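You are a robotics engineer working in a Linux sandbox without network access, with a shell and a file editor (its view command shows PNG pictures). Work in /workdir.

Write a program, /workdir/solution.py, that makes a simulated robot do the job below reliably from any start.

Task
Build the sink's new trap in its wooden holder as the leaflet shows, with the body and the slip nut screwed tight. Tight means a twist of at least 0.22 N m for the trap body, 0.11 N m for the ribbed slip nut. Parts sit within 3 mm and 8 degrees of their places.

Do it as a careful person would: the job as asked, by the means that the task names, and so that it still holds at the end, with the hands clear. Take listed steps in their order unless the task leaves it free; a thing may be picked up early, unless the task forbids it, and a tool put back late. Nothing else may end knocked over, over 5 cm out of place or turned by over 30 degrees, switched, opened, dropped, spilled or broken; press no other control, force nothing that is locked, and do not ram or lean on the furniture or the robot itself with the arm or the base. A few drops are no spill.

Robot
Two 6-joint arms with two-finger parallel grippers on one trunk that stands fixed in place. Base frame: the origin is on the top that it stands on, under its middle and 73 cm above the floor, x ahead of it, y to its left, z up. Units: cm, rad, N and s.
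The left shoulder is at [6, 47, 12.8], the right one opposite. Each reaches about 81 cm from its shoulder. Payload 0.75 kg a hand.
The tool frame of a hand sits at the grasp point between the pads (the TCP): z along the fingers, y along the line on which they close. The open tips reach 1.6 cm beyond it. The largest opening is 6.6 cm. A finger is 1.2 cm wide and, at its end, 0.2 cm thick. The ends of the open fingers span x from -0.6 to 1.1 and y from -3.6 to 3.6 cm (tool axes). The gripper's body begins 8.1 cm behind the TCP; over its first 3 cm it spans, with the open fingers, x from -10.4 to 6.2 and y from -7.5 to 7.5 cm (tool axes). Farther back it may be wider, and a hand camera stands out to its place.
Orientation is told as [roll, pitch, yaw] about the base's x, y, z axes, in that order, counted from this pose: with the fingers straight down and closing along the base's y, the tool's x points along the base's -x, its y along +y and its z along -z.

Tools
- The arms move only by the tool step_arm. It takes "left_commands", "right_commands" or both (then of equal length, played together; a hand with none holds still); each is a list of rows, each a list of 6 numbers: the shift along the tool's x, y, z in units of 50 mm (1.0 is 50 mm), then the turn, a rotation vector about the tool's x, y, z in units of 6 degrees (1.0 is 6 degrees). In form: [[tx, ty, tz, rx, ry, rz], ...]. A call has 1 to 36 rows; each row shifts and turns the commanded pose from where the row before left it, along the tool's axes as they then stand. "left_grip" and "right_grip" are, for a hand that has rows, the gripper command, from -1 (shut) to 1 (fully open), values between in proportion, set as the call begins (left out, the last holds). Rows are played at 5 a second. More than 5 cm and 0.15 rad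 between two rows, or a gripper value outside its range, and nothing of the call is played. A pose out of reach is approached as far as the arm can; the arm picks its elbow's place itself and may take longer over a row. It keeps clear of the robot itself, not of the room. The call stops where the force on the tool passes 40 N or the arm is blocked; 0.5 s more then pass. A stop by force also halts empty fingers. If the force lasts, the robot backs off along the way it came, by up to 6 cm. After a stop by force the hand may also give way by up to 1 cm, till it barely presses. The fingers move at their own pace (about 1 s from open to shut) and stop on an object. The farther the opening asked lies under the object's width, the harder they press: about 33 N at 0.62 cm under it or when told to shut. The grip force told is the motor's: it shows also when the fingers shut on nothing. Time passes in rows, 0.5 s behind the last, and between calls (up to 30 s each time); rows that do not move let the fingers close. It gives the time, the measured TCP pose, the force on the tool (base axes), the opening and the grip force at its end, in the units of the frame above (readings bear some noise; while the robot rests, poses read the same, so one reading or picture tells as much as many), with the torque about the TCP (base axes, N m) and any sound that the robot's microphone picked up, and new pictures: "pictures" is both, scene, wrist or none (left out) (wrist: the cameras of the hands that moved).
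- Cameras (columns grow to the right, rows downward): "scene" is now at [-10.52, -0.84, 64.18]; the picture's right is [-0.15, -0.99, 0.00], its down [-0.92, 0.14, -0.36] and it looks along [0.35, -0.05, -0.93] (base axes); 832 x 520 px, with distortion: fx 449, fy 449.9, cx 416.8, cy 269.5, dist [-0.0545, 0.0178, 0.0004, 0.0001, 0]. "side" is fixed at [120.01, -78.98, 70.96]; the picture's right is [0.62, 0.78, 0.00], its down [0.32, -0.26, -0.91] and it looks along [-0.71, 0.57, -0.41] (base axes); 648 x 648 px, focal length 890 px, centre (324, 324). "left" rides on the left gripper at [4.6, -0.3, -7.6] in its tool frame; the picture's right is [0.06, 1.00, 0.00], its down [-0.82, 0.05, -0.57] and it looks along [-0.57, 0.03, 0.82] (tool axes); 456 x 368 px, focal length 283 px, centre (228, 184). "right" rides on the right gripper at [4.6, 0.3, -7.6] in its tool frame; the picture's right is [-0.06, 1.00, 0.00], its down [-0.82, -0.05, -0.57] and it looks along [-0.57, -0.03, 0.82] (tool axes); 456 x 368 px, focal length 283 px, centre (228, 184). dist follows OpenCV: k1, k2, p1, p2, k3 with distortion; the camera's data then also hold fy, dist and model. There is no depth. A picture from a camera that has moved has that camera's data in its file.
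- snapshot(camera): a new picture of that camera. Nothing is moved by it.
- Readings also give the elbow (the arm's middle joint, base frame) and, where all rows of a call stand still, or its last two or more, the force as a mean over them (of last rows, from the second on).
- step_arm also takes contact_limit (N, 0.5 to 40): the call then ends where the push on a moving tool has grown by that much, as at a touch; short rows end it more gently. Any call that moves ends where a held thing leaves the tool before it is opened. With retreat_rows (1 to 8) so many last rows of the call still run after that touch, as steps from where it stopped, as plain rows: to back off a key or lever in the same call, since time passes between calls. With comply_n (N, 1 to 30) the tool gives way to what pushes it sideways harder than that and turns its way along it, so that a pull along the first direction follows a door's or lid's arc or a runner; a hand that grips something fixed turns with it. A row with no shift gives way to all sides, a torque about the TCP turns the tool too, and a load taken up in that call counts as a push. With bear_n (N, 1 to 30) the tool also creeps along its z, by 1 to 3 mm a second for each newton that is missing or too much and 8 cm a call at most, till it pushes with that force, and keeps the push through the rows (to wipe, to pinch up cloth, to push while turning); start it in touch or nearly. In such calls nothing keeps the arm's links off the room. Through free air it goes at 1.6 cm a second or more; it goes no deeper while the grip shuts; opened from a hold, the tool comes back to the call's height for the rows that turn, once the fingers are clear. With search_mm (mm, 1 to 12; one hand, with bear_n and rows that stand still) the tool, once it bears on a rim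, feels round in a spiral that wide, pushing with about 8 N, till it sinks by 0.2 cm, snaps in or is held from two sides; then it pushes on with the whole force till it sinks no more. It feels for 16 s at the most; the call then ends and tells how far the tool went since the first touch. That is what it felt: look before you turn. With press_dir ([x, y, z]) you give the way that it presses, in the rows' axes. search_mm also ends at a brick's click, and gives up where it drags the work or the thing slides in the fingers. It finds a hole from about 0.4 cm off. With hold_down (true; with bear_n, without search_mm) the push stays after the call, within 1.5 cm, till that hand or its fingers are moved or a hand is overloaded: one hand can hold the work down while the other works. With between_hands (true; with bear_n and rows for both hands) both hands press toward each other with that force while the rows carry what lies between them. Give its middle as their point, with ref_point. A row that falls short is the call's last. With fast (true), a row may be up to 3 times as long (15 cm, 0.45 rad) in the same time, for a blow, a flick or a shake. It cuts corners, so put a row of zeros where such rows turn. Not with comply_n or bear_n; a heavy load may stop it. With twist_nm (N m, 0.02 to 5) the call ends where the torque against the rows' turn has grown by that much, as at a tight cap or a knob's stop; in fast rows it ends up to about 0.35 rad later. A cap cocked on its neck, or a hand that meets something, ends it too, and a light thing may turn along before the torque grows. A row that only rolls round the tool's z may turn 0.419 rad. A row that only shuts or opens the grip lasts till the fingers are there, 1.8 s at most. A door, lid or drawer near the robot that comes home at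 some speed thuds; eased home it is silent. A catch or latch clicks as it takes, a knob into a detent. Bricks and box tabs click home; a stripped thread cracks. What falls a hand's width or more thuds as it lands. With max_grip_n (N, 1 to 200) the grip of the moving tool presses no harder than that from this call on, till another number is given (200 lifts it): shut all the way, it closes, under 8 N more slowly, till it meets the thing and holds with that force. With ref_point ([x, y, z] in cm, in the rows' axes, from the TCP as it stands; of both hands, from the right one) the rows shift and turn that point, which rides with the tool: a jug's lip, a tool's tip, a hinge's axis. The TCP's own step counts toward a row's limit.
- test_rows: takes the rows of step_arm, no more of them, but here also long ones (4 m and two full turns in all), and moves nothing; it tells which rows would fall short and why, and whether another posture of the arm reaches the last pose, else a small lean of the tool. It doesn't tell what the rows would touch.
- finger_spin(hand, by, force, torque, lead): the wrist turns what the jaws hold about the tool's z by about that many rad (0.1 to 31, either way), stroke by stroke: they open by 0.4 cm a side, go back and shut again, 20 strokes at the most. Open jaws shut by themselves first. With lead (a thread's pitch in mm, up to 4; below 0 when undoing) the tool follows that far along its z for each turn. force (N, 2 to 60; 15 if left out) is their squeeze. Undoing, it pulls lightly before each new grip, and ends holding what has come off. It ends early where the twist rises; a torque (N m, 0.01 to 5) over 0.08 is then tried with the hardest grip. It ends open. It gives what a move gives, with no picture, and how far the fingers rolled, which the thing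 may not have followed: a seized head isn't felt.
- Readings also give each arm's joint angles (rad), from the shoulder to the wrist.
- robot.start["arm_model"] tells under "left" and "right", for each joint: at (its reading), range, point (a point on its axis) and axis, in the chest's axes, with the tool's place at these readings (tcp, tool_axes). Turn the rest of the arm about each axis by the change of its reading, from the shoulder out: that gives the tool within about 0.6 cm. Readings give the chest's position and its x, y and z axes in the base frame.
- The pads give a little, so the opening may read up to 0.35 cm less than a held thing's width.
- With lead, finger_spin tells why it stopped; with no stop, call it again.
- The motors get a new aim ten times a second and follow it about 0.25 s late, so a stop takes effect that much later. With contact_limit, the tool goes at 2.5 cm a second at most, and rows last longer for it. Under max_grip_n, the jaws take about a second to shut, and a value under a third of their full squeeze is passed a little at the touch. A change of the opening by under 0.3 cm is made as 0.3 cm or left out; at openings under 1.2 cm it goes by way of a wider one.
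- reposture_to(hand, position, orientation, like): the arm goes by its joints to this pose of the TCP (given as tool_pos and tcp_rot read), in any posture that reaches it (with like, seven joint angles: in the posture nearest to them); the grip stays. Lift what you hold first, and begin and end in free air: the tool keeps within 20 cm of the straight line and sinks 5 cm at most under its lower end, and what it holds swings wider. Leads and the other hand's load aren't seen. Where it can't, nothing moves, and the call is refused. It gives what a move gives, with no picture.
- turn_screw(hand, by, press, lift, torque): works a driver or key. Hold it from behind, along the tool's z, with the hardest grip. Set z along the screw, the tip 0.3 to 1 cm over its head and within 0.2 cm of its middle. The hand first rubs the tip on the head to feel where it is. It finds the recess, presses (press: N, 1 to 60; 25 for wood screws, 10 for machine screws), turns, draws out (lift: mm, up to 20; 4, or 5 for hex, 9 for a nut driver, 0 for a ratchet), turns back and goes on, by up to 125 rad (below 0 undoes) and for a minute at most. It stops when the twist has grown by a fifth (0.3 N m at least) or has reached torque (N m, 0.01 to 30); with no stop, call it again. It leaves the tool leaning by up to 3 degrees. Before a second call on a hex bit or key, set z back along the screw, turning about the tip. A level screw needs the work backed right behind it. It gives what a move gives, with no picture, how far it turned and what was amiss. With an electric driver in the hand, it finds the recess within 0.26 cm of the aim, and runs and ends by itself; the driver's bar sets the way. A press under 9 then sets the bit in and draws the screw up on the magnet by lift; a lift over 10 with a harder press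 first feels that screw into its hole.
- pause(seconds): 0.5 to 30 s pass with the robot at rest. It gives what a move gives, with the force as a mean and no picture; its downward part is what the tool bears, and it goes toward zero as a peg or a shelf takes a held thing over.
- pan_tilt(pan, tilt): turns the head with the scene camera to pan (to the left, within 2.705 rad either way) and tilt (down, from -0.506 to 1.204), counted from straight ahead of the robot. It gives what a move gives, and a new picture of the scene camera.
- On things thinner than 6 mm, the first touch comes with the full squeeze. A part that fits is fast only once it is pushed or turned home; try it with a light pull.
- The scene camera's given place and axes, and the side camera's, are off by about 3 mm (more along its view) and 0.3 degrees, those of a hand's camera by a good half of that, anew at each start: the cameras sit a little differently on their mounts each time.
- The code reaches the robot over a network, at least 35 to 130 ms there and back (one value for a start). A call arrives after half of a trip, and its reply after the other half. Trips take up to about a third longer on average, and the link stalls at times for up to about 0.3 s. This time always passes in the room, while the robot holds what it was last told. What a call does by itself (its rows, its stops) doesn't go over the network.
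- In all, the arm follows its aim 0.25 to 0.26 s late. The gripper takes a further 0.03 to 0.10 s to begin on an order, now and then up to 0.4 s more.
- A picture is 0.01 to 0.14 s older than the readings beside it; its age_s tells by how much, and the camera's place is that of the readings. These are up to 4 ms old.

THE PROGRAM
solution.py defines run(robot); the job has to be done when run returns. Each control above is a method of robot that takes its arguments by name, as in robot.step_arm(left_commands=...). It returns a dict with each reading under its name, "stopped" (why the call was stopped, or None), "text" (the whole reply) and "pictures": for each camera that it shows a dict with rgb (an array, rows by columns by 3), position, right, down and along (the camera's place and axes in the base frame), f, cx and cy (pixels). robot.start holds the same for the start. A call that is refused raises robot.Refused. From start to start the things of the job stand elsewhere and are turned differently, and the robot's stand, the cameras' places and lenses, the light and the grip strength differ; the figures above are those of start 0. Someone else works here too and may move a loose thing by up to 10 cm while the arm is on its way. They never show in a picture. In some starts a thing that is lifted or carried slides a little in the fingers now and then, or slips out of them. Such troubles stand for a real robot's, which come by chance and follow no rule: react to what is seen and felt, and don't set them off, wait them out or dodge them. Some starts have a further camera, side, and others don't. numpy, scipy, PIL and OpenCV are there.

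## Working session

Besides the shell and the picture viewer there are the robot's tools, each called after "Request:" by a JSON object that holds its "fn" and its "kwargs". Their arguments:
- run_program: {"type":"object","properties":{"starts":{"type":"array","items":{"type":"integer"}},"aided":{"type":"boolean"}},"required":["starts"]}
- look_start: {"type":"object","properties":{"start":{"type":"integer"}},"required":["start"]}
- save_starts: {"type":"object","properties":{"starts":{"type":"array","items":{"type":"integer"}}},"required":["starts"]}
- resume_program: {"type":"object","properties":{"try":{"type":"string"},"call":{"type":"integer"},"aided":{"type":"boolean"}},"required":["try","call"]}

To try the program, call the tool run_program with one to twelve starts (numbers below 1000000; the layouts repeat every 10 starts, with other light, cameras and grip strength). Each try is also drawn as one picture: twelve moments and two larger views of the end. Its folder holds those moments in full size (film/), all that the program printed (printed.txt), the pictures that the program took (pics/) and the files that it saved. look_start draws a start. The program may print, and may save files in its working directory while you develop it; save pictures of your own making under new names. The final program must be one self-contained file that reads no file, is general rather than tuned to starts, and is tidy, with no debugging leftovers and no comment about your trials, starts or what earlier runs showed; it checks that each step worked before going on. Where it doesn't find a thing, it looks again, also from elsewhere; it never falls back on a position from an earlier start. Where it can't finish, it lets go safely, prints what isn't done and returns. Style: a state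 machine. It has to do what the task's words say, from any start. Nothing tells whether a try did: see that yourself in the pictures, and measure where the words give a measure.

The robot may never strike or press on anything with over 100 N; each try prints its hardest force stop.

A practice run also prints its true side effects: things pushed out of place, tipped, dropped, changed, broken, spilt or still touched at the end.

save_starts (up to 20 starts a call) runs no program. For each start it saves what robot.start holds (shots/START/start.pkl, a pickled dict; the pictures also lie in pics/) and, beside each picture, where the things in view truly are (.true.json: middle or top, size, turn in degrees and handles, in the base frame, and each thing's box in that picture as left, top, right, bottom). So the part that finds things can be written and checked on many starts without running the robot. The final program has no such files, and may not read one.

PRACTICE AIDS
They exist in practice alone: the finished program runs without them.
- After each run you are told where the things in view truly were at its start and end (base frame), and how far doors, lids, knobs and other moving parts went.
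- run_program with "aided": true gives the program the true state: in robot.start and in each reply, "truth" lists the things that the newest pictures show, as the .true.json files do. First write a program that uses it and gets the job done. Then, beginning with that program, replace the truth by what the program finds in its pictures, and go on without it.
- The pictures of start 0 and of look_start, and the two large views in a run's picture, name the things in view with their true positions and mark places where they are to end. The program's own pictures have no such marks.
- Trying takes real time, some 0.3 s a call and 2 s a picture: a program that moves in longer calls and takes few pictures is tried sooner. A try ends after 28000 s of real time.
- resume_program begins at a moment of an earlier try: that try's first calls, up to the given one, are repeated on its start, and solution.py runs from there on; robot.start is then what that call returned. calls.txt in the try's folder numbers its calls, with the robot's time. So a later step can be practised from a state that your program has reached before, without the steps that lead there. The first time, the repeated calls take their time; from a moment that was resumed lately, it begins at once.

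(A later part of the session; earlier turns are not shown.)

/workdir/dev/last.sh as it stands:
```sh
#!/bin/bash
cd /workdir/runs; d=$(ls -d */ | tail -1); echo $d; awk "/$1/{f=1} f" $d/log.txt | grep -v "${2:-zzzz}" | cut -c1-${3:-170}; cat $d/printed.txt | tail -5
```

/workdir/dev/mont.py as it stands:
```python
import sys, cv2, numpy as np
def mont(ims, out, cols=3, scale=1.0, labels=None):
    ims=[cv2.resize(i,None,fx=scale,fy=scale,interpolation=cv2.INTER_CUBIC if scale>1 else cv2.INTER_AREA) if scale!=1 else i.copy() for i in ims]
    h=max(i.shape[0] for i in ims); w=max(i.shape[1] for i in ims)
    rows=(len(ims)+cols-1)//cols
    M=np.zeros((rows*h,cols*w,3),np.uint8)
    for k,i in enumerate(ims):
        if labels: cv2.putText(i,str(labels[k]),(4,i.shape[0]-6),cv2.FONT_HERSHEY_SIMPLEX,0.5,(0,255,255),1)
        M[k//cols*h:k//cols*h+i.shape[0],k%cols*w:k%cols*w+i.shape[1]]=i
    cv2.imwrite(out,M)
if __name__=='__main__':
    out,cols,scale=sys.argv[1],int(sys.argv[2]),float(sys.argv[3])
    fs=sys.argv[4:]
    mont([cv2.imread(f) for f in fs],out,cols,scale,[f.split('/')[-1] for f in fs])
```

```bash
cd /workdir/dev; cat dev0.py x0.py e8.py
```

```text
# ---------------------------------------------------------------- dev helpers
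import pickle as _pk, time as _time
np.set_printoptions(suppress=True, linewidth=200, precision=2)
_f = open('log.txt', 'w')
def say(*a): print(*a, file=_f, flush=True)
NAMES={'trap cup':'cup','black seal':'seal','inlet pipe':'pipe','red washer':'washer','steel waste fitting':'fitting','trap body':'body','ribbed slip nut':'nut','seal rest':'rest'}
def true_frame(t):
    c=np.array(t['centre'],float); a=math.radians(t['yaw'])
    c[2]=t['foot_top_z'][0]
    if t['name']=='trap body': c[:2]-=1.25*np.array([math.cos(a),math.sin(a)])
    return pose(c,about_z(a))
def overlay(v,bodies,occ=(),sc=2):
    im=cv2.resize(v.rgb[:,:,::-1].astype(np.uint8),None,fx=sc,fy=sc,interpolation=cv2.INTER_CUBIC)
    for b in bodies:
        P,T=v.outline(b,list(bodies)+list(occ),5)
        if not len(P): continue
        px,n=v.trace(b.frame,P,T); o,w=v.find_edges(px,n,2.0)
        for p,oo,ww in zip(px,o,w):
            col=(0,255,0) if ww>0 and abs(oo)<0.7 else (0,0,255)
            cv2.circle(im,(int((p[0]+.5)*sc*16-8),int((p[1]+.5)*sc*16-8)),14,col,-1,cv2.LINE_AA,4)
    return im
_n=[0]
def shot(tag,v,bodies,occ=()):
    _n[0]+=1; cv2.imwrite('o%03d_%s.jpg'%(_n[0],tag),overlay(v,bodies,occ),[cv2.IMWRITE_JPEG_QUALITY,90]); return _n[0]
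def tw(t): return 'mm %s deg %s'%(np.round(t[:3]*10,1),np.round(np.degrees(t[3:]),1))
def brief(r,h):
    keys=[k for k in r if k not in ('text','pictures','truth','time','stopped') and not k.startswith(('left_','right_','chest','head')) and 'joints allow' not in k]
    return 't%.1f F%s T%s w%.2f g%.0f stop=%s %s'%(r['time'],r[h+'_wrist_force'],r[h+'_ft_torque'],r[h+'_width'],r[h+'_grasp_force'],r['stopped'],{k:r[k] for k in keys})
class Rec:
    """records calls"""
    def __init__(s,robot): s._r=robot; s.start=robot.start; s.Refused=robot.Refused; s.log=[]
    def __getattr__(s,n):
        f=getattr(s._r,n)
        def g(**k):
            r=f(**k); s.log.append((n,k,{a:b for a,b in r.items() if a!='pictures'})); return r
        return g
    def dump(s,extra=None): _pk.dump(({k:v for k,v in s.start.items() if k!='pictures'},s.log,extra),open('rec.pkl','wb'))
HOLD={0:(9,-10),1:(17,3),2:(11,10),3:(16,5),4:(11,0),5:(15,5),6:(9,10),7:(14,-5),8:(15,-6),9:(15,-5)}
class X:
    def __init__(s,robot,layout):
        s.start={k:v for k,v in robot.start.items() if k!='pictures'}; s.robot=robot; s.H={h:Hand(robot,h) for h in ('left','right')}; s.B={}; s.T={}
        for h,y in (('left',34),('right',-34)):
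            H=s.H[h]; p=H.pose[:3,3]; H.move(H.arm.upright(np.array([24,y,26.]),0)); say(h,'mount',H.find_mount(),H.mount[:3,3])
        r=robot.snapshot(camera='scene'); s.truth(r)
        v=View(r['pictures']['scene']); v.doubt=spread(.3,.3,.005,.005)
        for n,t in s.T.items(): s.B[n]=Body(n,SHAPES[n],true_frame(t),spread(.03,0,0,.01))
        F=Fit(v,list(s.B.values())); say('scene',F.solve())
        v.doubt=spread()
        hd=Body('holder',SHAPES['holder'],pose(HOLD[layout]+(0,),about_z(math.pi/2)),spread(.5,0,0,.05)); F=Fit(v,[hd],s.B.values()); say('holder',F.solve(),hd.frame[:3,3],heading(hd.frame)); hd.doubt=spread(0,0,0,0)
        s.B['holder']=hd
    def truth(s,r):
        for t in r.get('truth',[]):
            if t['name'] in NAMES: s.T[NAMES[t['name']]]=t
    def tr(s,*names):
        s.truth(s.robot.snapshot(camera='scene'))
        for n in names:
            t=s.T[n]; say('   truth',n,t['centre'],t['size'],'yaw',t['yaw'],'tilt',t['tilt'],t['foot_top_z'])
    def look(s,H,tag):
        t0=_time.time()
        v=H.picture()
        if H.held:
            b=H.held; f0=b.frame; b.doubt=b.doubt+spread(.1,.1,.02,.0); F=Fit(v,[b],[H.fingers()]); q=F.solve(); F.keep()
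            say('  held',shot(tag+'_held',v,[b],[H.fingers()]),b.name,'q%.2f'%q,b.seen,'in tool',b.frame[:3,3],'axis',np.degrees(b.frame[:2,2]),'chg',tw(twist_between(f0,b.frame)))
        sl=H.set_in_room(v); prior=v.doubt; p0=H.pose
        bs=list(s.B.values()); f0={b.name:b.frame for b in bs}
        F=Fit(v,bs); q=F.solve()
        if q>0.45: F.keep(); H.learn(v,sl,prior)
        n=shot(tag,v,F.bodies,bs)
        if q<=0.45: F.undo()
        say('  look',n,tag,'q%.2f'%q,' '.join('%s %.2f/%d'%(b.name,b.support,b.seen) for b in F.bodies),'hand chg',tw(twist_between(p0,H.pose)),'%.1fs'%(_time.time()-t0))
        return v
    def calib(s,H):
        c=s.B['holder'].frame[:3,3]
        for back,z,roll in ((7,17,0),(5,11,0.9),(5,14,-0.9)):
            T=H.arm.upright(c+UP*z,roll); T=H.arm.upright(T[:3,3]+T[:3,0]*back,roll)
            H.move(T); s.look(H,'cal')
        say('  err',np.degrees(H.error[:6]),H.error[6:9])
    def over(s,H,T,z=None):
        p=H.pose; z=z or max(p[2,3],T[2,3])
        a=H.arm.upright(np.r_[p[:2,3],z],H.arm.roll(p)); b=pose(np.r_[T[:2,3],z],T[:3,:3])
        return H.move(a,b,T)
    def pick(s,H,n,z,roll,force,off=(0,0),yaw=None,safe=None,grip=-1.0,pre=1.0):
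        b=s.B[n]
        def G(up):
            T=H.arm.upright(b.frame[:3,3]+UP*(z+up),roll)
            if yaw is not None: T=pose(T[:3,3],about_z(yaw)@FINGERS_DOWN)
            T[:3,3]-=T[:3,:2]@np.array(off); return T
        H.move(pose(np.r_[H.pose[:2,3],max(safe or 16,H.pose[2,3])],H.pose[:3,:3]),grip=pre)
        s.over(H,G(7),safe); s.look(H,n+'_hover')
        H.move(G(3.5),pace=1.5); s.look(H,n+'_near')
        H.lower_to(G(1.),.05); s.look(H,n+'_close'); H.lower_to(G(0),.1); s.look(H,n+'_at'); say('  at',tw(twist_between(G(0),H.pose)))
        r=H.call([STILL]*7,grip=grip,max_grip_n=force); say('  grip',brief(r,H.side))
        del s.B[n]; b.frame=inverse(H.pose)@b.frame; b.doubt=spread(.15,.1,.02,.03); H.held=b
        s.look(H,n+'_grip')
        s.up(H,10); s.look(H,n+'_up'); say('  up',brief(H.reply,H.side))
    def tool_for(s,H,part,roll=None):
        if roll is None: return part@inverse(H.held.frame)
        T=part@inverse(H.held.frame); return part@pose(axes=about_z(wrap(roll-H.arm.roll(T))))@inverse(H.held.frame)
    def part(s,H): return H.pose@H.held.frame
    def release(s,H,grip=1.0,doubt=None):
        b=H.held; b.frame=s.part(H); b.doubt=spread(.1,.1,.015,.03) if doubt is None else doubt; H.held=None; s.B[b.name]=b
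        r=H.call([STILL]*5,grip=grip); say('  open',brief(r,H.side))
    def up(s,H,d,**k): return H.move(nudged(H.pose,np.array([0,0,d,0,0,0.])),pace=2.5,**k)
    def trace(s,H,seat,tag): say('   ',tag,tw(twist_between(seat,s.part(H))*[1,1,1,1,1,0]),'F',H.force,H.reply['stopped'] or '')
    def push(s,H,T,seat,depth,fmax,step=0.15):
        for k in range(30):
            H.sink(T,step) if H.force[2]<6 else H.shift([0,0,-step,0,0,0]); s.trace(H,seat,'in')
            if H.force[2]>fmax or (s.part(H)-seat)[2,3]<depth: break
    def save(s,tag):
        H={h:{k:v for k,v in vars(H).items() if k not in ('robot','arm','held','reply')} for h,H in s.H.items()}
        pk=lambda b:b and (b.name,b.frame,b.doubt)
        _pk.dump((s.start,H,{h:pk(H.held) for h,H in s.H.items()},[pk(b) for b in s.B.values()],s.T),open(tag+'.pkl','wb'))
        say('CHECKPOINT',tag,s.robot.pause(seconds=0.5)['time'])
    @staticmethod
    def load(robot,path):
        s=X.__new__(X); s.robot=robot; s.start,HH,held,B,s.T=_pk.load(open('/workdir/runs/'+path+'.pkl','rb')); s.H={}
        mk=lambda t:t and Body(t[0],SHAPES[t[0]],t[1],t[2])
        s.B={t[0]:mk(t) for t in B}
        for h in HH:
            H=s.H[h]=Hand.__new__(Hand); vars(H).update(HH[h]); H.robot=robot; H.arm=Arm(s.start,h); H.held=mk(held[h]); H.read(robot.start)
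        return s
def roll(H,a,step=0.4,lead=0.0,**k):
    n=max(1,math.ceil(abs(a)/step)); return H.play([H.aim@pose((0,0,lead*a*(i+1)/n/2/math.pi),about_z(a*(i+1)/n)) for i in range(n)],**k)
def insert(x,H,n,on,seat_z,entry,safe,fmax=9,step=0.25,depth=-1):
    seat=lambda:pose(carry(x.B[on].frame,[0,0,seat_z]))
    def tgt(up):
        s=x.B[on].frame@pose((0,0,seat_z+up)); return x.tool_for(H,s,0.0)
    T=tgt(entry+3); T[:3,3]+=T[:3,0]*4
    x.over(H,T,safe); x.B[on].doubt=x.B[on].doubt+spread(.05,.02,.01); x.look(H,n+'_back'); say('  target',x.B[on].frame[:3,3],np.degrees(x.B[on].frame[:2,2]))
    H.move(tgt(entry+4),tgt(entry+2.5),pace=2); x.look(H,n+'_over'); say('  target',x.B[on].frame[:3,3],np.degrees(x.B[on].frame[:2,2]))
    H.lower_to(tgt(entry+0.5)); x.look(H,n+'_pre'); S=x.B[on].frame@pose((0,0,seat_z)); x.trace(H,S,'low')
    for k in range(30):
        up=(x.part(H)-S)[2,3]
        H.sink(tgt(max(0,up-step)),step if up>entry-.6 or up<1 else .6) if H.force[2]<6 else H.shift([0,0,-step,0,0,0]); x.trace(H,S,'in')
        if H.force[2]>fmax or (x.part(H)-S)[2,3]<depth: break
    x.look(H,n+'_in'); x.tr(n)
def transfer(x,H,n,z,force,to):
    x.pick(H,n,z,0,force,off=(0.25,0),safe=24); T=x.tool_for(H,pose(to),0.0); x.over(H,nudged(T,np.array([0,0,3,0,0,0.])),14); H.lower_to(T,.3); x.release(H,doubt=spread(.3)); x.B[n].frame=pose(to); x.up(H,10); H.move(H.arm.upright(np.array([24,34,26.]),0))
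def run(robot):
    x=X.load(robot,'019_start7/stop'); H=x.H['right']
    roll(H,0.05); say(brief(H.reply,'right')); x.release(H,5.2/3.3-1); x.up(H,6); x.look(H,'left')
    x.pick(H,'pipe',6.5,0,200,off=(0.25,0),safe=24)
    insert(x,H,'pipe','body',4.6,2.2,26,14); x.release(H,4.5/3.3-1,spread(.1,.1,.02)); x.up(H,4); x.look(H,'pipe_left'); x.tr('pipe','body'); say(x.B['pipe'].frame[:3,3],np.degrees(x.B['pipe'].frame[:2,2]))
    x.save('pipe')
    x.pick(H,'washer',1.75,0,5,off=(0.35,0),safe=24)
    insert(x,H,'washer','pipe',2.2,5.3,24); x.release(H,5.0/3.3-1); x.up(H,9); x.look(H,'washer_left'); x.tr('washer','pipe')
    H.move(H.arm.upright(np.array([20,-25,26.]),0))
    x.save('washer')
```

```bash
cd /workdir; ls runs; cat solution.py | tail -12; ls start0/pics; ls shots/0/pics
```

```text
002_start2
003_start0
004_start0
005_start0
005_start3
005_start6
005_start7
008_start7
009_start7
010_start7
011_start7
012_start7
013_start17
013_start7
014_start7
015_start7
016_start7
017_start7
018_start7
019_start7
def transfer(x,H,n,z,force,to):
    x.pick(H,n,z,0,force,off=(0.25,0),safe=24); T=x.tool_for(H,pose(to),0.0); x.over(H,nudged(T,np.array([0,0,3,0,0,0.])),14); H.lower_to(T,.3); x.release(H,doubt=spread(.3)); x.B[n].frame=pose(to); x.up(H,10); H.move(H.arm.upright(np.array([24,34,26.]),0))
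def run(robot):
    x=X.load(robot,'019_start7/stop'); H=x.H['right']
    roll(H,0.05); say(brief(H.reply,'right')); x.release(H,5.2/3.3-1); x.up(H,6); x.look(H,'left')
    x.pick(H,'pipe',6.5,0,200,off=(0.25,0),safe=24)
    insert(x,H,'pipe','body',4.6,2.2,26,14); x.release(H,4.5/3.3-1,spread(.1,.1,.02)); x.up(H,4); x.look(H,'pipe_left'); x.tr('pipe','body'); say(x.B['pipe'].frame[:3,3],np.degrees(x.B['pipe'].frame[:2,2]))
    x.save('pipe')
    x.pick(H,'washer',1.75,0,5,off=(0.35,0),safe=24)
    insert(x,H,'washer','pipe',2.2,5.3,24); x.release(H,5.0/3.3-1); x.up(H,9); x.look(H,'washer_left'); x.tr('washer','pipe')
    H.move(H.arm.upright(np.array([20,-25,26.]),0))
    x.save('washer')
000_left.json
000_left.png
000_right.json
000_right.png
000_scene.json
000_scene.png
000_side.json
000_side.png
000_left.json
000_left.png
000_left.true.json
000_right.json
000_right.png
000_right.true.json
000_scene.json
000_scene.png
000_scene.true.json
000_side.json
000_side.png
000_side.true.json
```

Request:
{"fn": "resume_program", "kwargs": {"try": "019_start7", "call": 224, "aided": true}}

```text
start 7: the program ran to its end; ended at 406 s after 100 calls; force stops 0; side effects: none; picture: runs/020_start7/film.png
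truly, at the start (base frame, cm): trap cup middle [24.9, -27.8, 3.0], turned -67.0 degrees; black seal middle [15.0, -29.1, 1.4], turned 81.0 degrees; inlet pipe middle [16.8, -19.4, 3.8], turned -154.0 degrees; red washer middle [27.6, -0.7, 0.4], turned 39.0 degrees; steel waste fitting middle [24.5, 18.7, 2.0], turned 140.0 degrees; trap body middle [1.1, -12.8, 3.4], turned 167.0 degrees; ribbed slip nut middle [5.7, 27.2, 1.2], turned 89.0 degrees; seal rest middle [15.0, -29.1, 0.6], turned 81.0 degrees
truly, at the end (base frame, cm): trap cup middle [14.4, -4.6, 4.0], turned -31.0 degrees; black seal middle [14.8, -4.3, 5.7], turned 171.0 degrees; inlet pipe middle [17.6, -1.5, 14.7], turned -169.0 degrees; red washer middle [1.5, -10.5, 0.4], turned 33.0 degrees; steel waste fitting middle [24.5, 18.7, 2.0], turned 140.0 degrees; trap body middle [16.3, -3.0, 8.9], turned 44.0 degrees; ribbed slip nut middle [5.7, 27.2, 1.2], turned 89.0 degrees; seal rest middle [15.0, -29.2, 0.6], turned 81.0 degrees
```

```bash
cd /workdir; dev/last.sh . "zzz" 170
```

```text
020_start7/
t284.0 F[1.0, 1.3, 0.4] T[-0.15, 0.05, 0.61] w4.00 g32 stop=None {}
  open t285.8 F[0.2, 1.3, 0.4] T[-0.03, -0.06, 0.09] w5.20 g0 stop=None {}
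  look 1 left q0.57 pipe 0.78/23 washer 0.85/52 rest 1.00/9 holder 0.79/150 body 0.33/233 hand chg mm [ 1.1 -0.6  0.2] deg [ 0.  -0.1 -0.1] 0.8s
  look 2 pipe_hover q0.59 pipe 0.75/65 washer 0.71/75 fitting 0.59/59 holder 0.68/247 body 0.30/153 hand chg mm [-0.2  0.8 -0.1] deg [0.1 0.  0. ] 0.8s
  look 3 pipe_near q0.62 pipe 0.75/102 washer 0.75/79 fitting 0.62/16 holder 0.71/249 body 0.19/108 hand chg mm [-0.2  0.2 -0.2] deg [-0. -0. -0.] 0.7s
  look 4 pipe_close q0.70 pipe 0.80/172 washer 0.73/83 holder 0.68/263 body 0.26/27 hand chg mm [ 0.3  0.  -0.4] deg [ 0.1 -0.1  0.1] 0.8s
  look 5 pipe_at q0.67 pipe 0.74/192 washer 0.76/83 holder 0.62/257 body 0.28/25 hand chg mm [-0.1 -0.1 -0.3] deg [ 0. -0. -0.] 0.8s
  at mm [-0.4 -0.1 -0.6] deg [ 0.2 -0.1  0.2]
  grip t309.7 F[0.8, 1.7, 5.0] T[-0.08, 0.08, 0.05] w3.05 g32 stop=None {}
  held 6 pipe q0.75 165 in tool [ 0.21 -0.    6.35] axis [-0.14 -0.08] chg mm [0.1 0.8 0. ] deg [ 0.  -0.1 -0. ]
  look 7 pipe_grip q0.84 washer 0.75/83 holder 0.91/104 hand chg mm [0.  0.1 0.1] deg [ 0. -0. -0.] 0.9s
  held 8 pipe q0.76 164 in tool [0.23 0.   6.35] axis [-0.28 -0.12] chg mm [ 0.2  0.1 -0. ] deg [-0.   0.1 -0. ]
  look 9 pipe_up q0.70 washer 0.74/72 fitting 0.57/65 holder 0.83/75 body 0.47/15 hand chg mm [-0.1  0.2  0. ] deg [-0.1  0.1 -0. ] 0.9s
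  up t312.4 F[-1.1, 0.0, -3.0] T[0.06, -0.07, -0.01] w3.05 g32 stop=None {}
  held 10 pipe q0.70 165 in tool [ 0.21 -0.01  6.35] axis [-0.14 -0.05] chg mm [-0.2 -0.1  0. ] deg [ 0.1 -0.1 -0. ]
  look 11 pipe_back q0.74 washer 0.88/16 fitting 0.53/68 holder 0.80/143 body 1.00/19 hand chg mm [-0.  -0.1  0.7] deg [ 0. -0.  0.] 0.9s
  target [13.76 -5.11  5.57] [-0.9  -0.63]
  held 12 pipe q0.66 163 in tool [ 0.18 -0.    6.35] axis [ 0.07 -0.08] chg mm [-0.3  0.   0. ] deg [-0.  -0.2 -0. ]
  look 13 pipe_over q0.62 washer 0.86/76 fitting 0.54/65 holder 0.89/85 body 0.39/150 hand chg mm [ 0.1 -0.  -0.2] deg [-0.  0. -0.] 1.3s
  target [13.76 -5.13  5.57] [-0.78 -0.87]
  held 14 pipe q0.68 164 in tool [ 0.2  -0.01  6.35] axis [-0.01 -0.02] chg mm [ 0.1 -0.1 -0. ] deg [ 0.1  0.1 -0. ]
  look 15 pipe_pre q0.62 washer 0.84/58 fitting 0.52/69 holder 0.92/89 body 0.41/157 hand chg mm [-0.1  0.2  0.1] deg [-0. -0.  0.] 0.8s
    low mm [-0.5 -0.  28.1] deg [-2.6 -2.8  0. ] F [0.5 0.6 2.5] 
    in mm [-0.6 -0.7 24.8] deg [-2.6 -2.7  0. ] F [-0.5  1.1  2.4] 
    in mm [-0.7 -0.8 23.1] deg [-2.6 -2.5  0. ] F [0.3 3.3 7.4] 
    in mm [-0.6  0.1 22.8] deg [-2.6 -3.1  0. ] F [-0.3  3.8  9.4] 
    in mm [-0.4  0.8 22.6] deg [-2.7 -3.4  0. ] F [ 0.8  2.6 11.2] 
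    in mm [-0.3  2.  22.4] deg [-2.8 -3.8  0. ] F [-0.4  3.1 13.1] 
    in mm [-0.2  2.5 22.3] deg [-2.9 -4.5  0. ] F [ 0.3  2.7 13.8] 
    in mm [-0.1  3.2 22.2] deg [-2.8 -5.1  0. ] F [ 1.4  2.4 17.1] 
  held 16 pipe q0.40 166 in tool [ 0.21 -0.09  6.58] axis [-1.84  0.24] chg mm [ 0.1 -0.8  2.3] deg [ 0.3  1.8 -0. ]
  look 17 pipe_in q0.58 washer 0.82/73 fitting 0.44/68 holder 0.88/90 body 0.35/161 hand chg mm [ 0.3 -0.1  0.2] deg [ 0. -0. -0.] 0.9s
   truth pipe [13.6, -5.2, 16.1] [3.1, 3.1, 7.5] yaw -144.0 tilt 1 [12.3, 19.9]
  open t333.1 F[0.4, 2.0, 1.6] T[-0.04, 0.03, 0.03] w4.45 g0 stop=None {}
  look 18 pipe_left q0.53 washer 0.81/64 fitting 0.58/69 nut 0.91/32 holder 0.83/88 body 0.39/148 pipe 0.20/119 hand chg mm [-0.3  0.2  0.1] deg [ 0.1  0.  -0. ] 0.8s
   truth pipe [15.1, -3.5, 15.1] [3.1, 3.1, 7.5] yaw -167.0 tilt 38 [10.8, 19.4]
   truth body [15.0, -4.1, 9.0] [8.2, 5.7, 6.8] yaw 42.0 tilt 0 [5.6, 12.4]
[13.89 -5.05 12.17] [-0.86 -1.24]
CHECKPOINT pipe 336.3
  look 19 washer_hover q0.65 washer 0.65/170 fitting 0.66/68 holder 0.65/43 hand chg mm [-0.2 -0.  -0.8] deg [-0.  -0.1 -0.1] 0.7s
  look 20 washer_near q0.55 washer 0.55/215 fitting 0.59/68 holder 0.50/32 hand chg mm [ 0.2 -0.1  0.1] deg [ 0. -0.  0.] 0.7s
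  look 21 washer_close q0.52 washer 0.52/282 fitting 0.50/16 hand chg mm [-0.2  0.1  0.2] deg [-0.1 -0.  -0. ] 0.7s
  look 22 washer_at q0.54 washer 0.55/306 fitting 0.31/13 hand chg mm [-0.   0.3  0.1] deg [-0.  0.  0.] 0.6s
  at mm [ 0.5 -0.2  0. ] deg [ 0.  -0.1  0.1]
  grip t358.9 F[-0.8, -1.7, 2.8] T[0.09, -0.05, 0.01] w4.00 g7 stop=None {}
  held 23 washer q0.61 289 in tool [ 0.25 -0.03  1.6 ] axis [ 2.1  -1.46] chg mm [ 0.1 -1.9  0.6] deg [-1.4 -1.8 -0. ]
  look 24 washer_grip q0.00  hand chg mm [0. 0. 0.] deg [-0. -0. -0.] 0.8s
  held 25 washer q0.63 292 in tool [ 0.24 -0.03  1.6 ] axis [ 2.41 -2.47] chg mm [-0. -0.  0.] deg [-1.  -0.3 -0. ]
  look 26 washer_up q0.68 holder 0.68/47 hand chg mm [ 0.1  0.  -0.1] deg [-0. -0. -0.] 0.7s
  up t361.5 F[0.3, 2.0, -2.6] T[0.01, -0.08, -0.07] w4.00 g7 stop=None {}
  held 27 washer q0.61 290 in tool [ 0.24 -0.03  1.61] axis [ 2.75 -2.45] chg mm [-0.   0.   0.1] deg [ 0.  -0.3  0. ]
  look 28 washer_back q0.51 fitting 0.59/63 nut 0.86/21 holder 0.82/169 body 0.25/107 pipe 0.17/107 hand chg mm [ 0.2 -0.2  0.2] deg [0.1 0.  0. ] 0.9s
  target [13.91 -5.04 12.18] [-0.97 -1.16]
  held 29 washer q0.61 291 in tool [ 0.24 -0.03  1.62] axis [ 3.14 -2.5 ] chg mm [-0.1 -0.1  0.1] deg [-0.  -0.4 -0. ]
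  look 30 washer_over q0.50 fitting 0.59/66 holder 0.85/86 body 0.38/122 pipe 0.09/53 hand chg mm [-0.  -0.1  0.2] deg [-0.  0. -0.] 0.9s
  target [13.91 -5.05 12.19] [-1.16 -1.4 ]
  held 31 washer q0.60 291 in tool [ 0.24 -0.03  1.62] axis [ 3.35 -2.25] chg mm [ 0.  0. -0.] deg [ 0.2 -0.2  0. ]
  look 32 washer_pre q0.49 fitting 0.56/70 holder 0.87/85 body 0.37/130 pipe 0.19/74 hand chg mm [ 0.1 -0.2  0.1] deg [-0.  0.  0.] 1.3s
    low mm [-1.2 -1.2 56.1] deg [ 3.6  4.3 -0. ] F [-0.1  3.1  3.4] 
    in mm [-1.1 -1.1 53.9] deg [ 3.6  4.3 -0. ] F [0.3 2.5 2.4] 
    in mm [-1.  -1.4 51.4] deg [ 3.6  4.3 -0. ] F [1.2 3.7 2.5] 
    in mm [-1.2 -1.5 48. ] deg [ 3.6  4.1 -0. ] F [1.7 3.4 1.7] 
    in mm [-1.  -1.3 46. ] deg [ 3.6  4.1 -0. ] F [0.  3.  1.7] 
    in mm [-0.5 -0.5 43.2] deg [ 3.8  4.4 -0. ] F [ 0.6 -0.7  1.8] 
    in mm [-0.7 -1.7 36.9] deg [ 3.6  4.2 -0. ] F [-0.4  1.9  1.2] 
    in mm [-0.6 -1.3 31.5] deg [ 3.6  4.2 -0. ] F [1.  1.6 1.5] 
    in mm [-0.4 -1.2 26.2] deg [ 3.6  4.2 -0. ] F [-0.6  0.5  1.8] 
    in mm [-0.4 -0.4 20.8] deg [ 3.6  4.3 -0. ] F [-0.3  0.7  2.5] 
    in mm [-0.2  0.2 16.5] deg [ 3.8  4.4 -0. ] F [0.1 1.  2.6] 
    in mm [-0.3 -0.7 10. ] deg [ 3.8  4.4 -0. ] F [0.6 1.4 3.5] 
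    in mm [-0.3 -1.   6.9] deg [ 3.8  4.4 -0. ] F [-0.4  0.8  2.8] 
    in mm [-0.1 -0.1  4.4] deg [ 3.6  4.3 -0. ] F [ 1.2 -0.4  2.2] 
    in mm [-0.4  0.1  2.1] deg [ 3.6  4.4 -0. ] F [0.1 1.2 3.4] 
    in mm [0.1 0.7 0.6] deg [ 3.7  4.5 -0. ] F [0.3 0.9 3.6] 
    in mm [-0.1 -0.3 -2.5] deg [ 3.6  4.4 -0. ] F [0.  1.9 3.5] 
    in mm [ 0.2  0.6 -3.4] deg [ 3.7  4.7 -0. ] F [-0.3  0.   5. ] 
    in mm [-0.2  0.1 -6.1] deg [ 3.7  4.7 -0. ] F [-0.7  0.5  3.5] 
    in mm [-0.   0.3 -7.9] deg [ 3.7  4.7 -0. ] F [-0.3  1.2  5.5] 
    in mm [ -0.1  -0.2 -11. ] deg [ 3.7  4.7 -0. ] F [-0.7  1.   5.4] 
  held 33 washer q0.34 302 in tool [ 0.32 -0.04  1.39] axis [ 4.1 -2.3] chg mm [ 0.8 -0.  -2.2] deg [-0.  -0.8 -0. ]
  look 34 washer_in q0.27 holder 0.85/85 body 0.18/144 pipe 0.12/257 hand chg mm [0. 0. 0.] deg [-0. -0.  0.] 0.9s
   truth washer [13.8, -5.2, 13.8] [4.0, 4.0, 0.8] yaw 57.0 tilt 24 [12.4, 15.1]
  open t399.7 F[0.3, 2.0, 0.6] T[-0.08, 0.06, -0.02] w5.00 g0 stop=None {}
  look 35 washer_left q0.44 fitting 0.67/66 nut 0.98/44 holder 0.76/92 body 0.29/107 pipe 0.03/74 washer 0.20/88 hand chg mm [0. 0. 0.] deg [ 0. -0.  0.] 0.7s
   truth washer [1.5, -10.5, 0.4] [4.0, 4.0, 0.8] yaw 33.0 tilt 0 [0.0, 0.8]
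   truth pipe [17.6, -1.5, 14.7] [3.1, 3.1, 7.5] yaw -169.0 tilt 50 [10.7, 18.7]
CHECKPOINT washer 406.2
```

View /workdir/runs/020_start7/film.png

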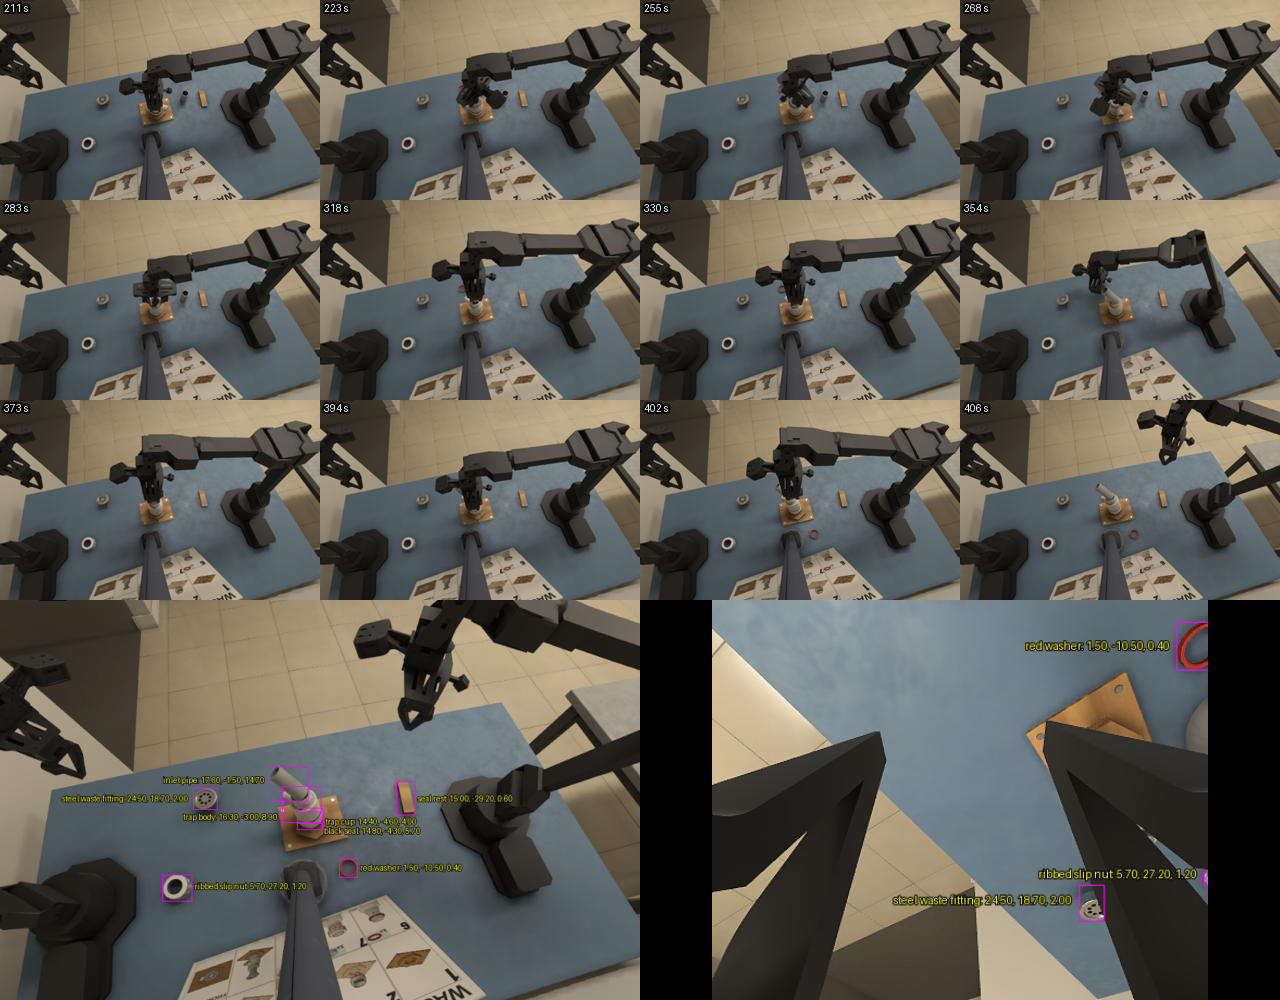

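```bash
cd /workdir/runs/020_start7; ls | head -60; python3 ../../dev/mont.py /workdir/v/m.jpg 2 0.8 o001_left.jpg o013_pipe_over.jpg o015_pipe_pre.jpg o018_pipe_left.jpg
```

```text
calls.txt
film
film.png
log.txt
o001_left.jpg
o002_pipe_hover.jpg
o003_pipe_near.jpg
o004_pipe_close.jpg
o005_pipe_at.jpg
o006_pipe_grip_held.jpg
o007_pipe_grip.jpg
o008_pipe_up_held.jpg
o009_pipe_up.jpg
o010_pipe_back_held.jpg
o011_pipe_back.jpg
o012_pipe_over_held.jpg
o013_pipe_over.jpg
o014_pipe_pre_held.jpg
o015_pipe_pre.jpg
o016_pipe_in_held.jpg
o017_pipe_in.jpg
o018_pipe_left.jpg
o019_washer_hover.jpg
o020_washer_near.jpg
o021_washer_close.jpg
o022_washer_at.jpg
o023_washer_grip_held.jpg
o024_washer_grip.jpg
o025_washer_up_held.jpg
o026_washer_up.jpg
o027_washer_back_held.jpg
o028_washer_back.jpg
o029_washer_over_held.jpg
o030_washer_over.jpg
o031_washer_pre_held.jpg
o032_washer_pre.jpg
o033_washer_in_held.jpg
o034_washer_in.jpg
o035_washer_left.jpg
pics
pipe.pkl
printed.txt
solution.py
washer.pkl
```

View /workdir/v/m.jpg

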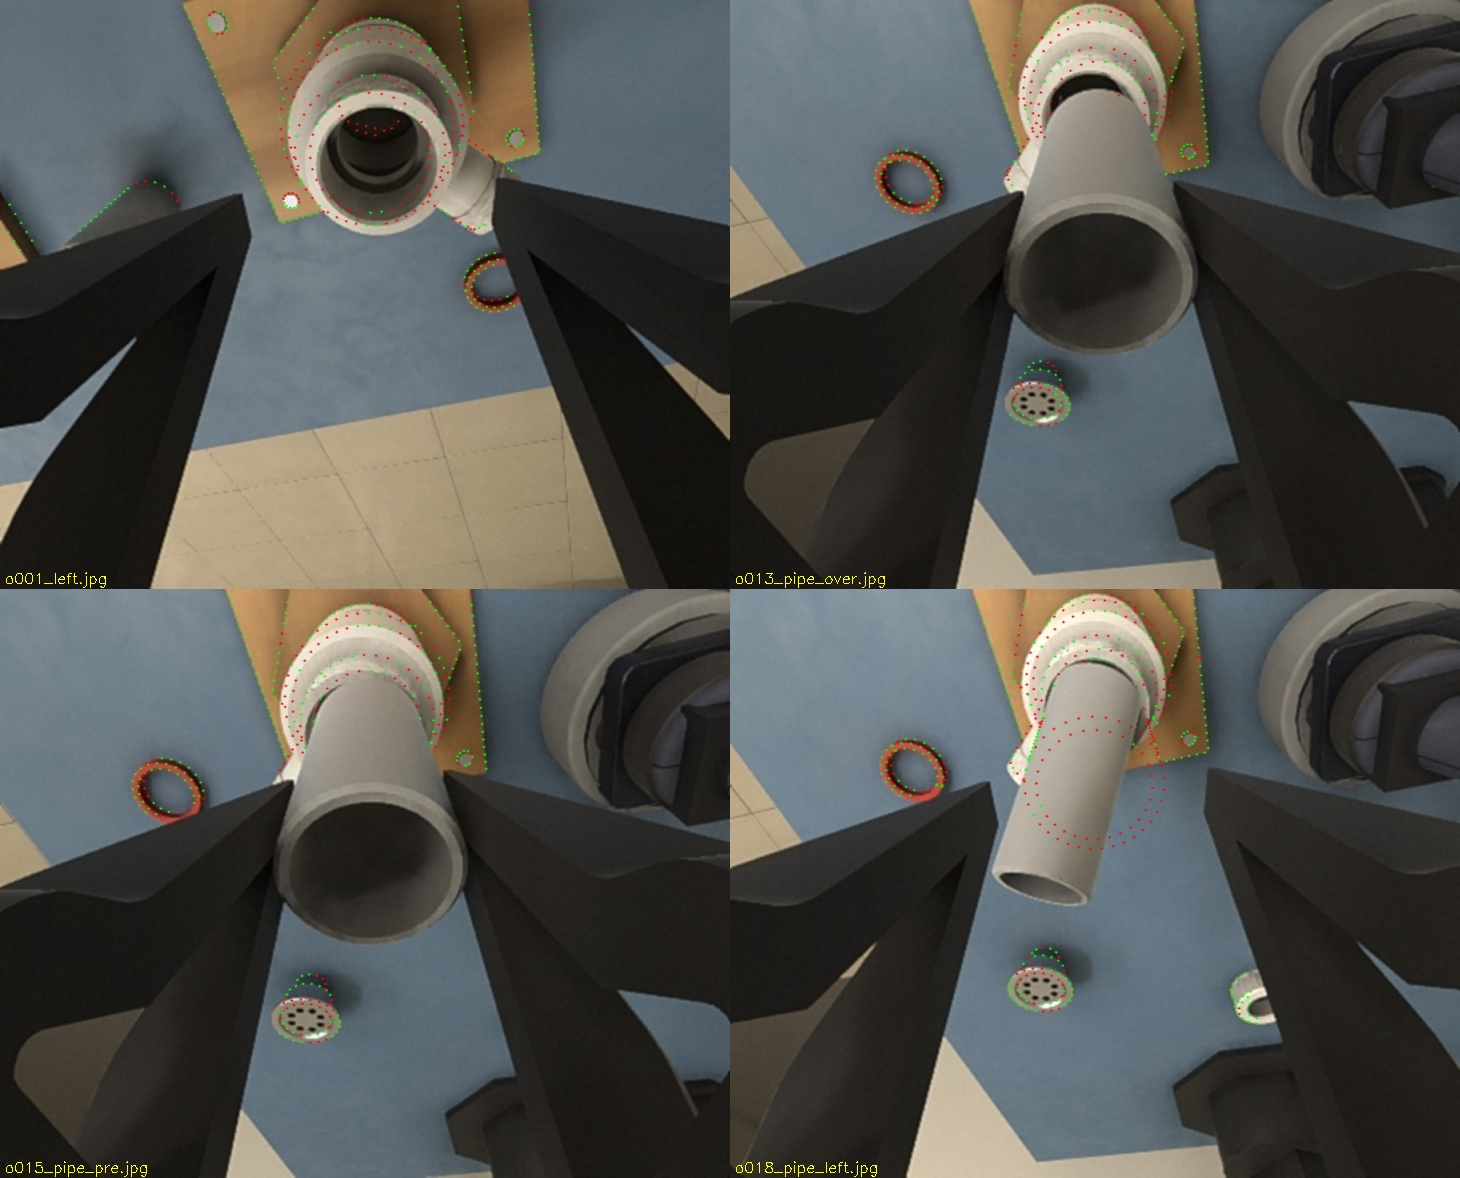

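```bash
cd /workdir; cat dev/e7.py; cut -c1-190 runs/019_start7/log.txt | head -70; for n in cup body seal pipe holder rest; do echo $n; cat runs/01[4-7]_start7/log.txt | grep -o "$n [01]\.[0-9]*/[0-9]*" | awk -F'[ /]' '$3>100{printf "%s ",$2}'; echo; done
```

```text
def roll(H,a,step=0.4,lead=0.0,**k):
    n=max(1,math.ceil(abs(a)/step)); return H.play([H.aim@pose((0,0,lead*a*(i+1)/n/2/math.pi),about_z(a*(i+1)/n)) for i in range(n)],**k)
def run(robot):
    x=X.load(robot,'017_start7/body_in'); H=x.H['right']; seat=x.B['cup'].frame@pose((0,0,4.6))
    done=False; del x.B['cup'],x.B['seal']
    roll(H,2.4,.14,.1); x.tr('body')
    b=H.held; x.release(H,5.2/3.3-1); x.up(H,1.5); 
    for stroke in range(7):
        roll(H,-4.8); 
        if stroke==0:
            T=pose(np.r_[seat[:2,3],b.frame[2,3]+6.8],H.arm.upright(seat[:3,3],-H.joints[5])[:3,:3]); say(tw(H.lower_to(T)))
        b.doubt=spread(.1,.1,.02,.2); x.look(H,'back'); say('body',tw(twist_between(seat,b.frame)),'hand off',tw(twist_between(b.frame@pose((0,0,6.8)),H.pose))[:24])
        H.call([STILL]*3,grip=-1.0); del x.B['body']; b.frame=inverse(H.pose)@b.frame; H.held=b; say('   regrip',brief(H.reply,'right'))
        fine=x.part(H)[2,3]<6.0
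        for k in range(24 if fine else 2):
            st=roll(H,.2 if fine else 2.4,.14,.27,twist_nm=0.3); say('   q6 %.2f'%H.joints[5],'lag %.3f'%(H.arm.joints_for(H.aim)[5]-H.joints[5]),H.reply['right_ft_torque'][2],H.force,H.pose[:3,3],st or '')
            if st or H.reply['right_ft_torque'][2]>0.3: done=True; break
        x.tr('body')
        if done: break
        x.release(H,5.2/3.3-1)
    x.save('stop')
    for k in range(14):
        roll(H,0.04); say('   q6 %.3f'%H.joints[5],'lag %.3f'%(H.arm.joints_for(H.aim)[5]-H.joints[5]),brief(H.reply,'right'))
        if k%3==0: x.tr('body')
    x.tr('body','seal','cup')
   truth body [13.9, -3.7, 9.6] [8.2, 5.7, 6.8] yaw 96.0 tilt 0 [6.2, 13.0]
  open t219.2 F[0.2, 0.8, 0.3] T[-0.02, 0.02, 0.01] w5.15 g0 stop=None {}
mm [-0.1 -0.2 -0.3] deg [-0.3  0.2 -0.5]
  look 1 back q0.74 holder 0.83/81 body 0.71/312 hand chg mm [-0.7 -1.2  0.1] deg [-0.1  0.1 -0.1] 0.8s
body mm [-0.3  0.2 10.5] deg [  0.2  -0.6 124.8] hand off mm [-0.3 -0.7  0.2] deg 
   regrip t230.4 F[1.5, 2.2, 1.6] T[-0.05, 0.05, 0.08] w4.00 g32 stop=None {}
   q6 0.03 lag 0.003 0.11 [0.7 3.8 3.4] [13.89 -5.08 12.95] 
   q6 2.42 lag 0.005 0.12 [-0.6  2.5  4.8] [13.94 -5.07 12.85] 
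   truth body [12.7, -5.0, 9.4] [8.2, 5.7, 6.8] yaw -179.0 tilt 0 [6.0, 12.8]
  open t241.7 F[0.1, 0.5, 0.7] T[-0.06, 0.07, -0.01] w5.20 g0 stop=None {}
  look 2 back q0.79 pipe 0.80/10 holder 0.90/136 body 0.74/304 hand chg mm [ 0.1 -0.8  0.3] deg [0.  0.1 0.2] 0.8s
body mm [-0.2 -0.6  8.4] deg [  -0.1    0.6 -149.1] hand off mm [ 0.5 -1.8 -0.2] deg 
   regrip t246.4 F[0.3, -0.3, 0.8] T[0.01, 0.03, 0.02] w4.00 g32 stop=None {}
   q6 0.03 lag 0.003 0.12 [-0.4  2.   3.6] [13.78 -5.15 12.72] 
   q6 2.43 lag 0.003 0.13 [0.8 3.1 2.5] [13.99 -5.02 12.58] 
   truth body [13.9, -6.2, 9.2] [8.2, 5.7, 6.8] yaw -93.0 tilt 0 [5.8, 12.6]
  open t256.7 F[0.0, 0.5, 1.4] T[0.06, 0.05, 0.06] w5.20 g0 stop=None {}
  look 3 back q0.81 pipe 1.00/8 holder 0.92/140 body 0.75/286 hand chg mm [-0.3 -0.2  0.3] deg [0.1 0.1 0.1] 0.9s
body mm [-0.4 -0.7  6. ] deg [  0.1   0.3 -63.7] hand off mm [ 0.4 -2.1 -1.3] deg 
   regrip t261.4 F[-0.5, -2.0, 0.7] T[-0.09, 0.05, -0.05] w4.00 g32 stop=None {}
   q6 -2.18 lag 0.005 0.09 [-0.6  1.8  1.8] [13.96 -5.26 12.48] 
   q6 -1.97 lag -0.002 0.1 [-0.1  0.8  1.6] [13.92 -5.26 12.46] 
   q6 -1.77 lag 0.004 0.1 [-0.4  0.7  1.5] [13.91 -5.26 12.47] 
   q6 -1.58 lag 0.005 0.15 [-0.5  2.1  0.5] [13.9  -5.25 12.46] 
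   q6 -1.37 lag 0.001 0.1 [0.8 1.7 2.8] [13.89 -5.25 12.45] 
   q6 -1.18 lag 0.004 0.12 [-1.1  1.6  1.8] [13.87 -5.24 12.44] 
   q6 -0.97 lag 0.003 0.1 [0.3 0.9 1. ] [13.84 -5.23 12.43] 
   q6 -0.77 lag 0.000 0.11 [-0.8 -0.7  0. ] [13.83 -5.22 12.43] 
   q6 -0.57 lag 0.003 0.1 [-1.3 -1.3 -0.8] [13.81 -5.21 12.42] 
   q6 -0.38 lag 0.004 0.14 [-0.5  2.   0.8] [13.79 -5.19 12.41] 
   q6 -0.17 lag 0.002 0.11 [-0.2  1.9  1.3] [13.77 -5.18 12.43] 
   q6 0.03 lag 0.003 0.11 [ 0.2  2.3 -0.2] [13.76 -5.17 12.42] 
   q6 0.23 lag 0.003 0.13 [-1.3  1.3  0.7] [13.75 -5.15 12.4 ] 
   q6 0.42 lag 0.004 0.12 [-1.4 -0.1  0.7] [13.73 -5.15 12.39] 
   q6 0.62 lag 0.005 0.14 [-0.9  1.3  0.2] [13.72 -5.11 12.39] 
   q6 0.82 lag 0.008 0.15 [-1.4  1.7  0.3] [13.71 -5.12 12.39] 
   q6 1.03 lag 0.002 0.13 [-0.8  1.1 -0.1] [13.71 -5.09 12.38] 
   q6 1.22 lag 0.005 0.08 [-1.1 -2.4  0.4] [13.72 -5.07 12.38] 
   q6 1.42 lag 0.006 0.1 [ 0.1 -0.5 -0.3] [13.73 -5.06 12.39] 
   q6 1.59 lag -0.000 -0.04 [1.2 0.8 0.6] [13.85 -5.08 12.38] stopped in row 2 (right hand): the torque grew by the amount asked; the commanded pose is now the measured one
   truth body [14.8, -4.2, 9.1] [8.2, 5.7, 6.8] yaw 42.0 tilt 1 [5.6, 12.6]
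CHECKPOINT stop 283.2
   q6 1.606 lag 0.026 t284.0 F[0.8, 1.2, 0.5] T[-0.12, 0.11, 0.54] w4.00 g32 stop=None {}
   truth body [14.8, -4.2, 9.1] [8.2, 5.7, 6.8] yaw 41.0 tilt 1 [5.6, 12.6]
   q6 1.642 lag 0.030 t284.9 F[0.8, -2.5, -2.4] T[0.21, -0.1, 0.58] w4.00 g32 stop=None {}
   q6 1.679 lag 0.033 t285.7 F[1.4, 1.0, 0.4] T[-0.17, -0.02, 0.58] w4.00 g32 stop=None {}
   q6 1.724 lag 0.028 t286.5 F[-0.2, 0.4, 0.8] T[-0.05, 0.03, 0.47] w4.00 g32 stop=None {}
   truth body [14.9, -4.2, 9.1] [8.2, 5.7, 6.8] yaw 40.0 tilt 1 [5.6, 12.5]
   q6 1.773 lag 0.019 t287.4 F[-0.8, -0.1, -1.6] T[0.17, -0.05, 0.31] w3.95 g31 stop=None {}
   q6 1.812 lag 0.020 t288.2 F[0.2, 0.3, -1.7] T[0.21, 0.02, 0.38] w3.95 g31 stop=None {}
   q6 1.852 lag 0.020 t289.0 F[-0.6, 0.0, -0.4] T[0.14, -0.03, 0.46] w3.95 g30 stop=None {}
   truth body [15.0, -4.3, 9.1] [8.2, 5.7, 6.8] yaw 40.0 tilt 1 [5.6, 12.5]
   q6 1.883 lag 0.029 t290.0 F[0.9, 4.1, 1.5] T[-0.2, -0.01, 0.52] w3.95 g30 stop=None {}
   q6 1.918 lag 0.034 t290.8 F[0.3, -2.8, 0.3] T[0.19, -0.09, 0.6] w3.95 g30 stop=None {}
   q6 1.960 lag 0.032 t291.6 F[0.3, -2.4, 0.0] T[0.17, -0.03, 0.59] w3.95 g30 stop=None {}
   truth body [15.0, -4.3, 9.1] [8.2, 5.7, 6.8] yaw 40.0 tilt 1 [5.6, 12.5]
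   q6 2.012 lag 0.020 t292.5 F[-2.0, -1.0, 0.2] T[0.08, 0.08, 0.45] w3.92 g30 stop=None {}
   q6 2.053 lag 0.019 t293.3 F[-0.1, 0.0, -0.9] T[0.17, 0.06, 0.34] w3.90 g29 stop=None {}
   q6 2.096 lag 0.016 t294.1 F[-0.1, 2.0, -0.3] T[0.07, 0.01, 0.32] w3.88 g28 stop=None {}
   truth body [15.0, -4.4, 9.1] [8.2, 5.7, 6.8] yaw 40.0 tilt 2 [5.5, 12.6]
   q6 2.129 lag 0.023 t295.0 F[0.3, 1.5, 0.5] T[0.0, 0.03, 0.42] w3.85 g27 stop=None {}
   truth body [15.0, -4.4, 9.1] [8.2, 5.7, 6.8] yaw 40.0 tilt 2 [5.5, 12.6]
   truth seal [14.0, -5.1, 5.5] [5.7, 5.7, 0.4] yaw 168.0 tilt 2 [5.1, 5.8]
   truth cup [14.0, -5.1, 3.7] [5.8, 5.8, 6.0] yaw -33.0 tilt 2 [0.5, 6.8]
cup
0.89 0.93 0.80 0.92 0.92 0.86 0.83 0.79 0.83 0.93 0.82 0.85 0.55 0.67 0.88 0.86 0.80 0.77 0.91 0.90 
body
0.82 0.01 0.02 0.01 0.85 0.86 0.76 0.73 
seal
0.87 0.82 0.74 0.34 0.31 0.86 0.90 0.78 0.75 0.31 0.46 0.84 0.81 0.72 
pipe

holder
0.81 0.88 0.77 0.86 0.91 0.95 0.94 0.97 0.96 0.93 0.96 0.86 0.91 0.90 0.69 0.66 0.68 0.71 0.68 0.75 0.77 0.77 0.85 0.75 
rest
0.60 0.56 
```

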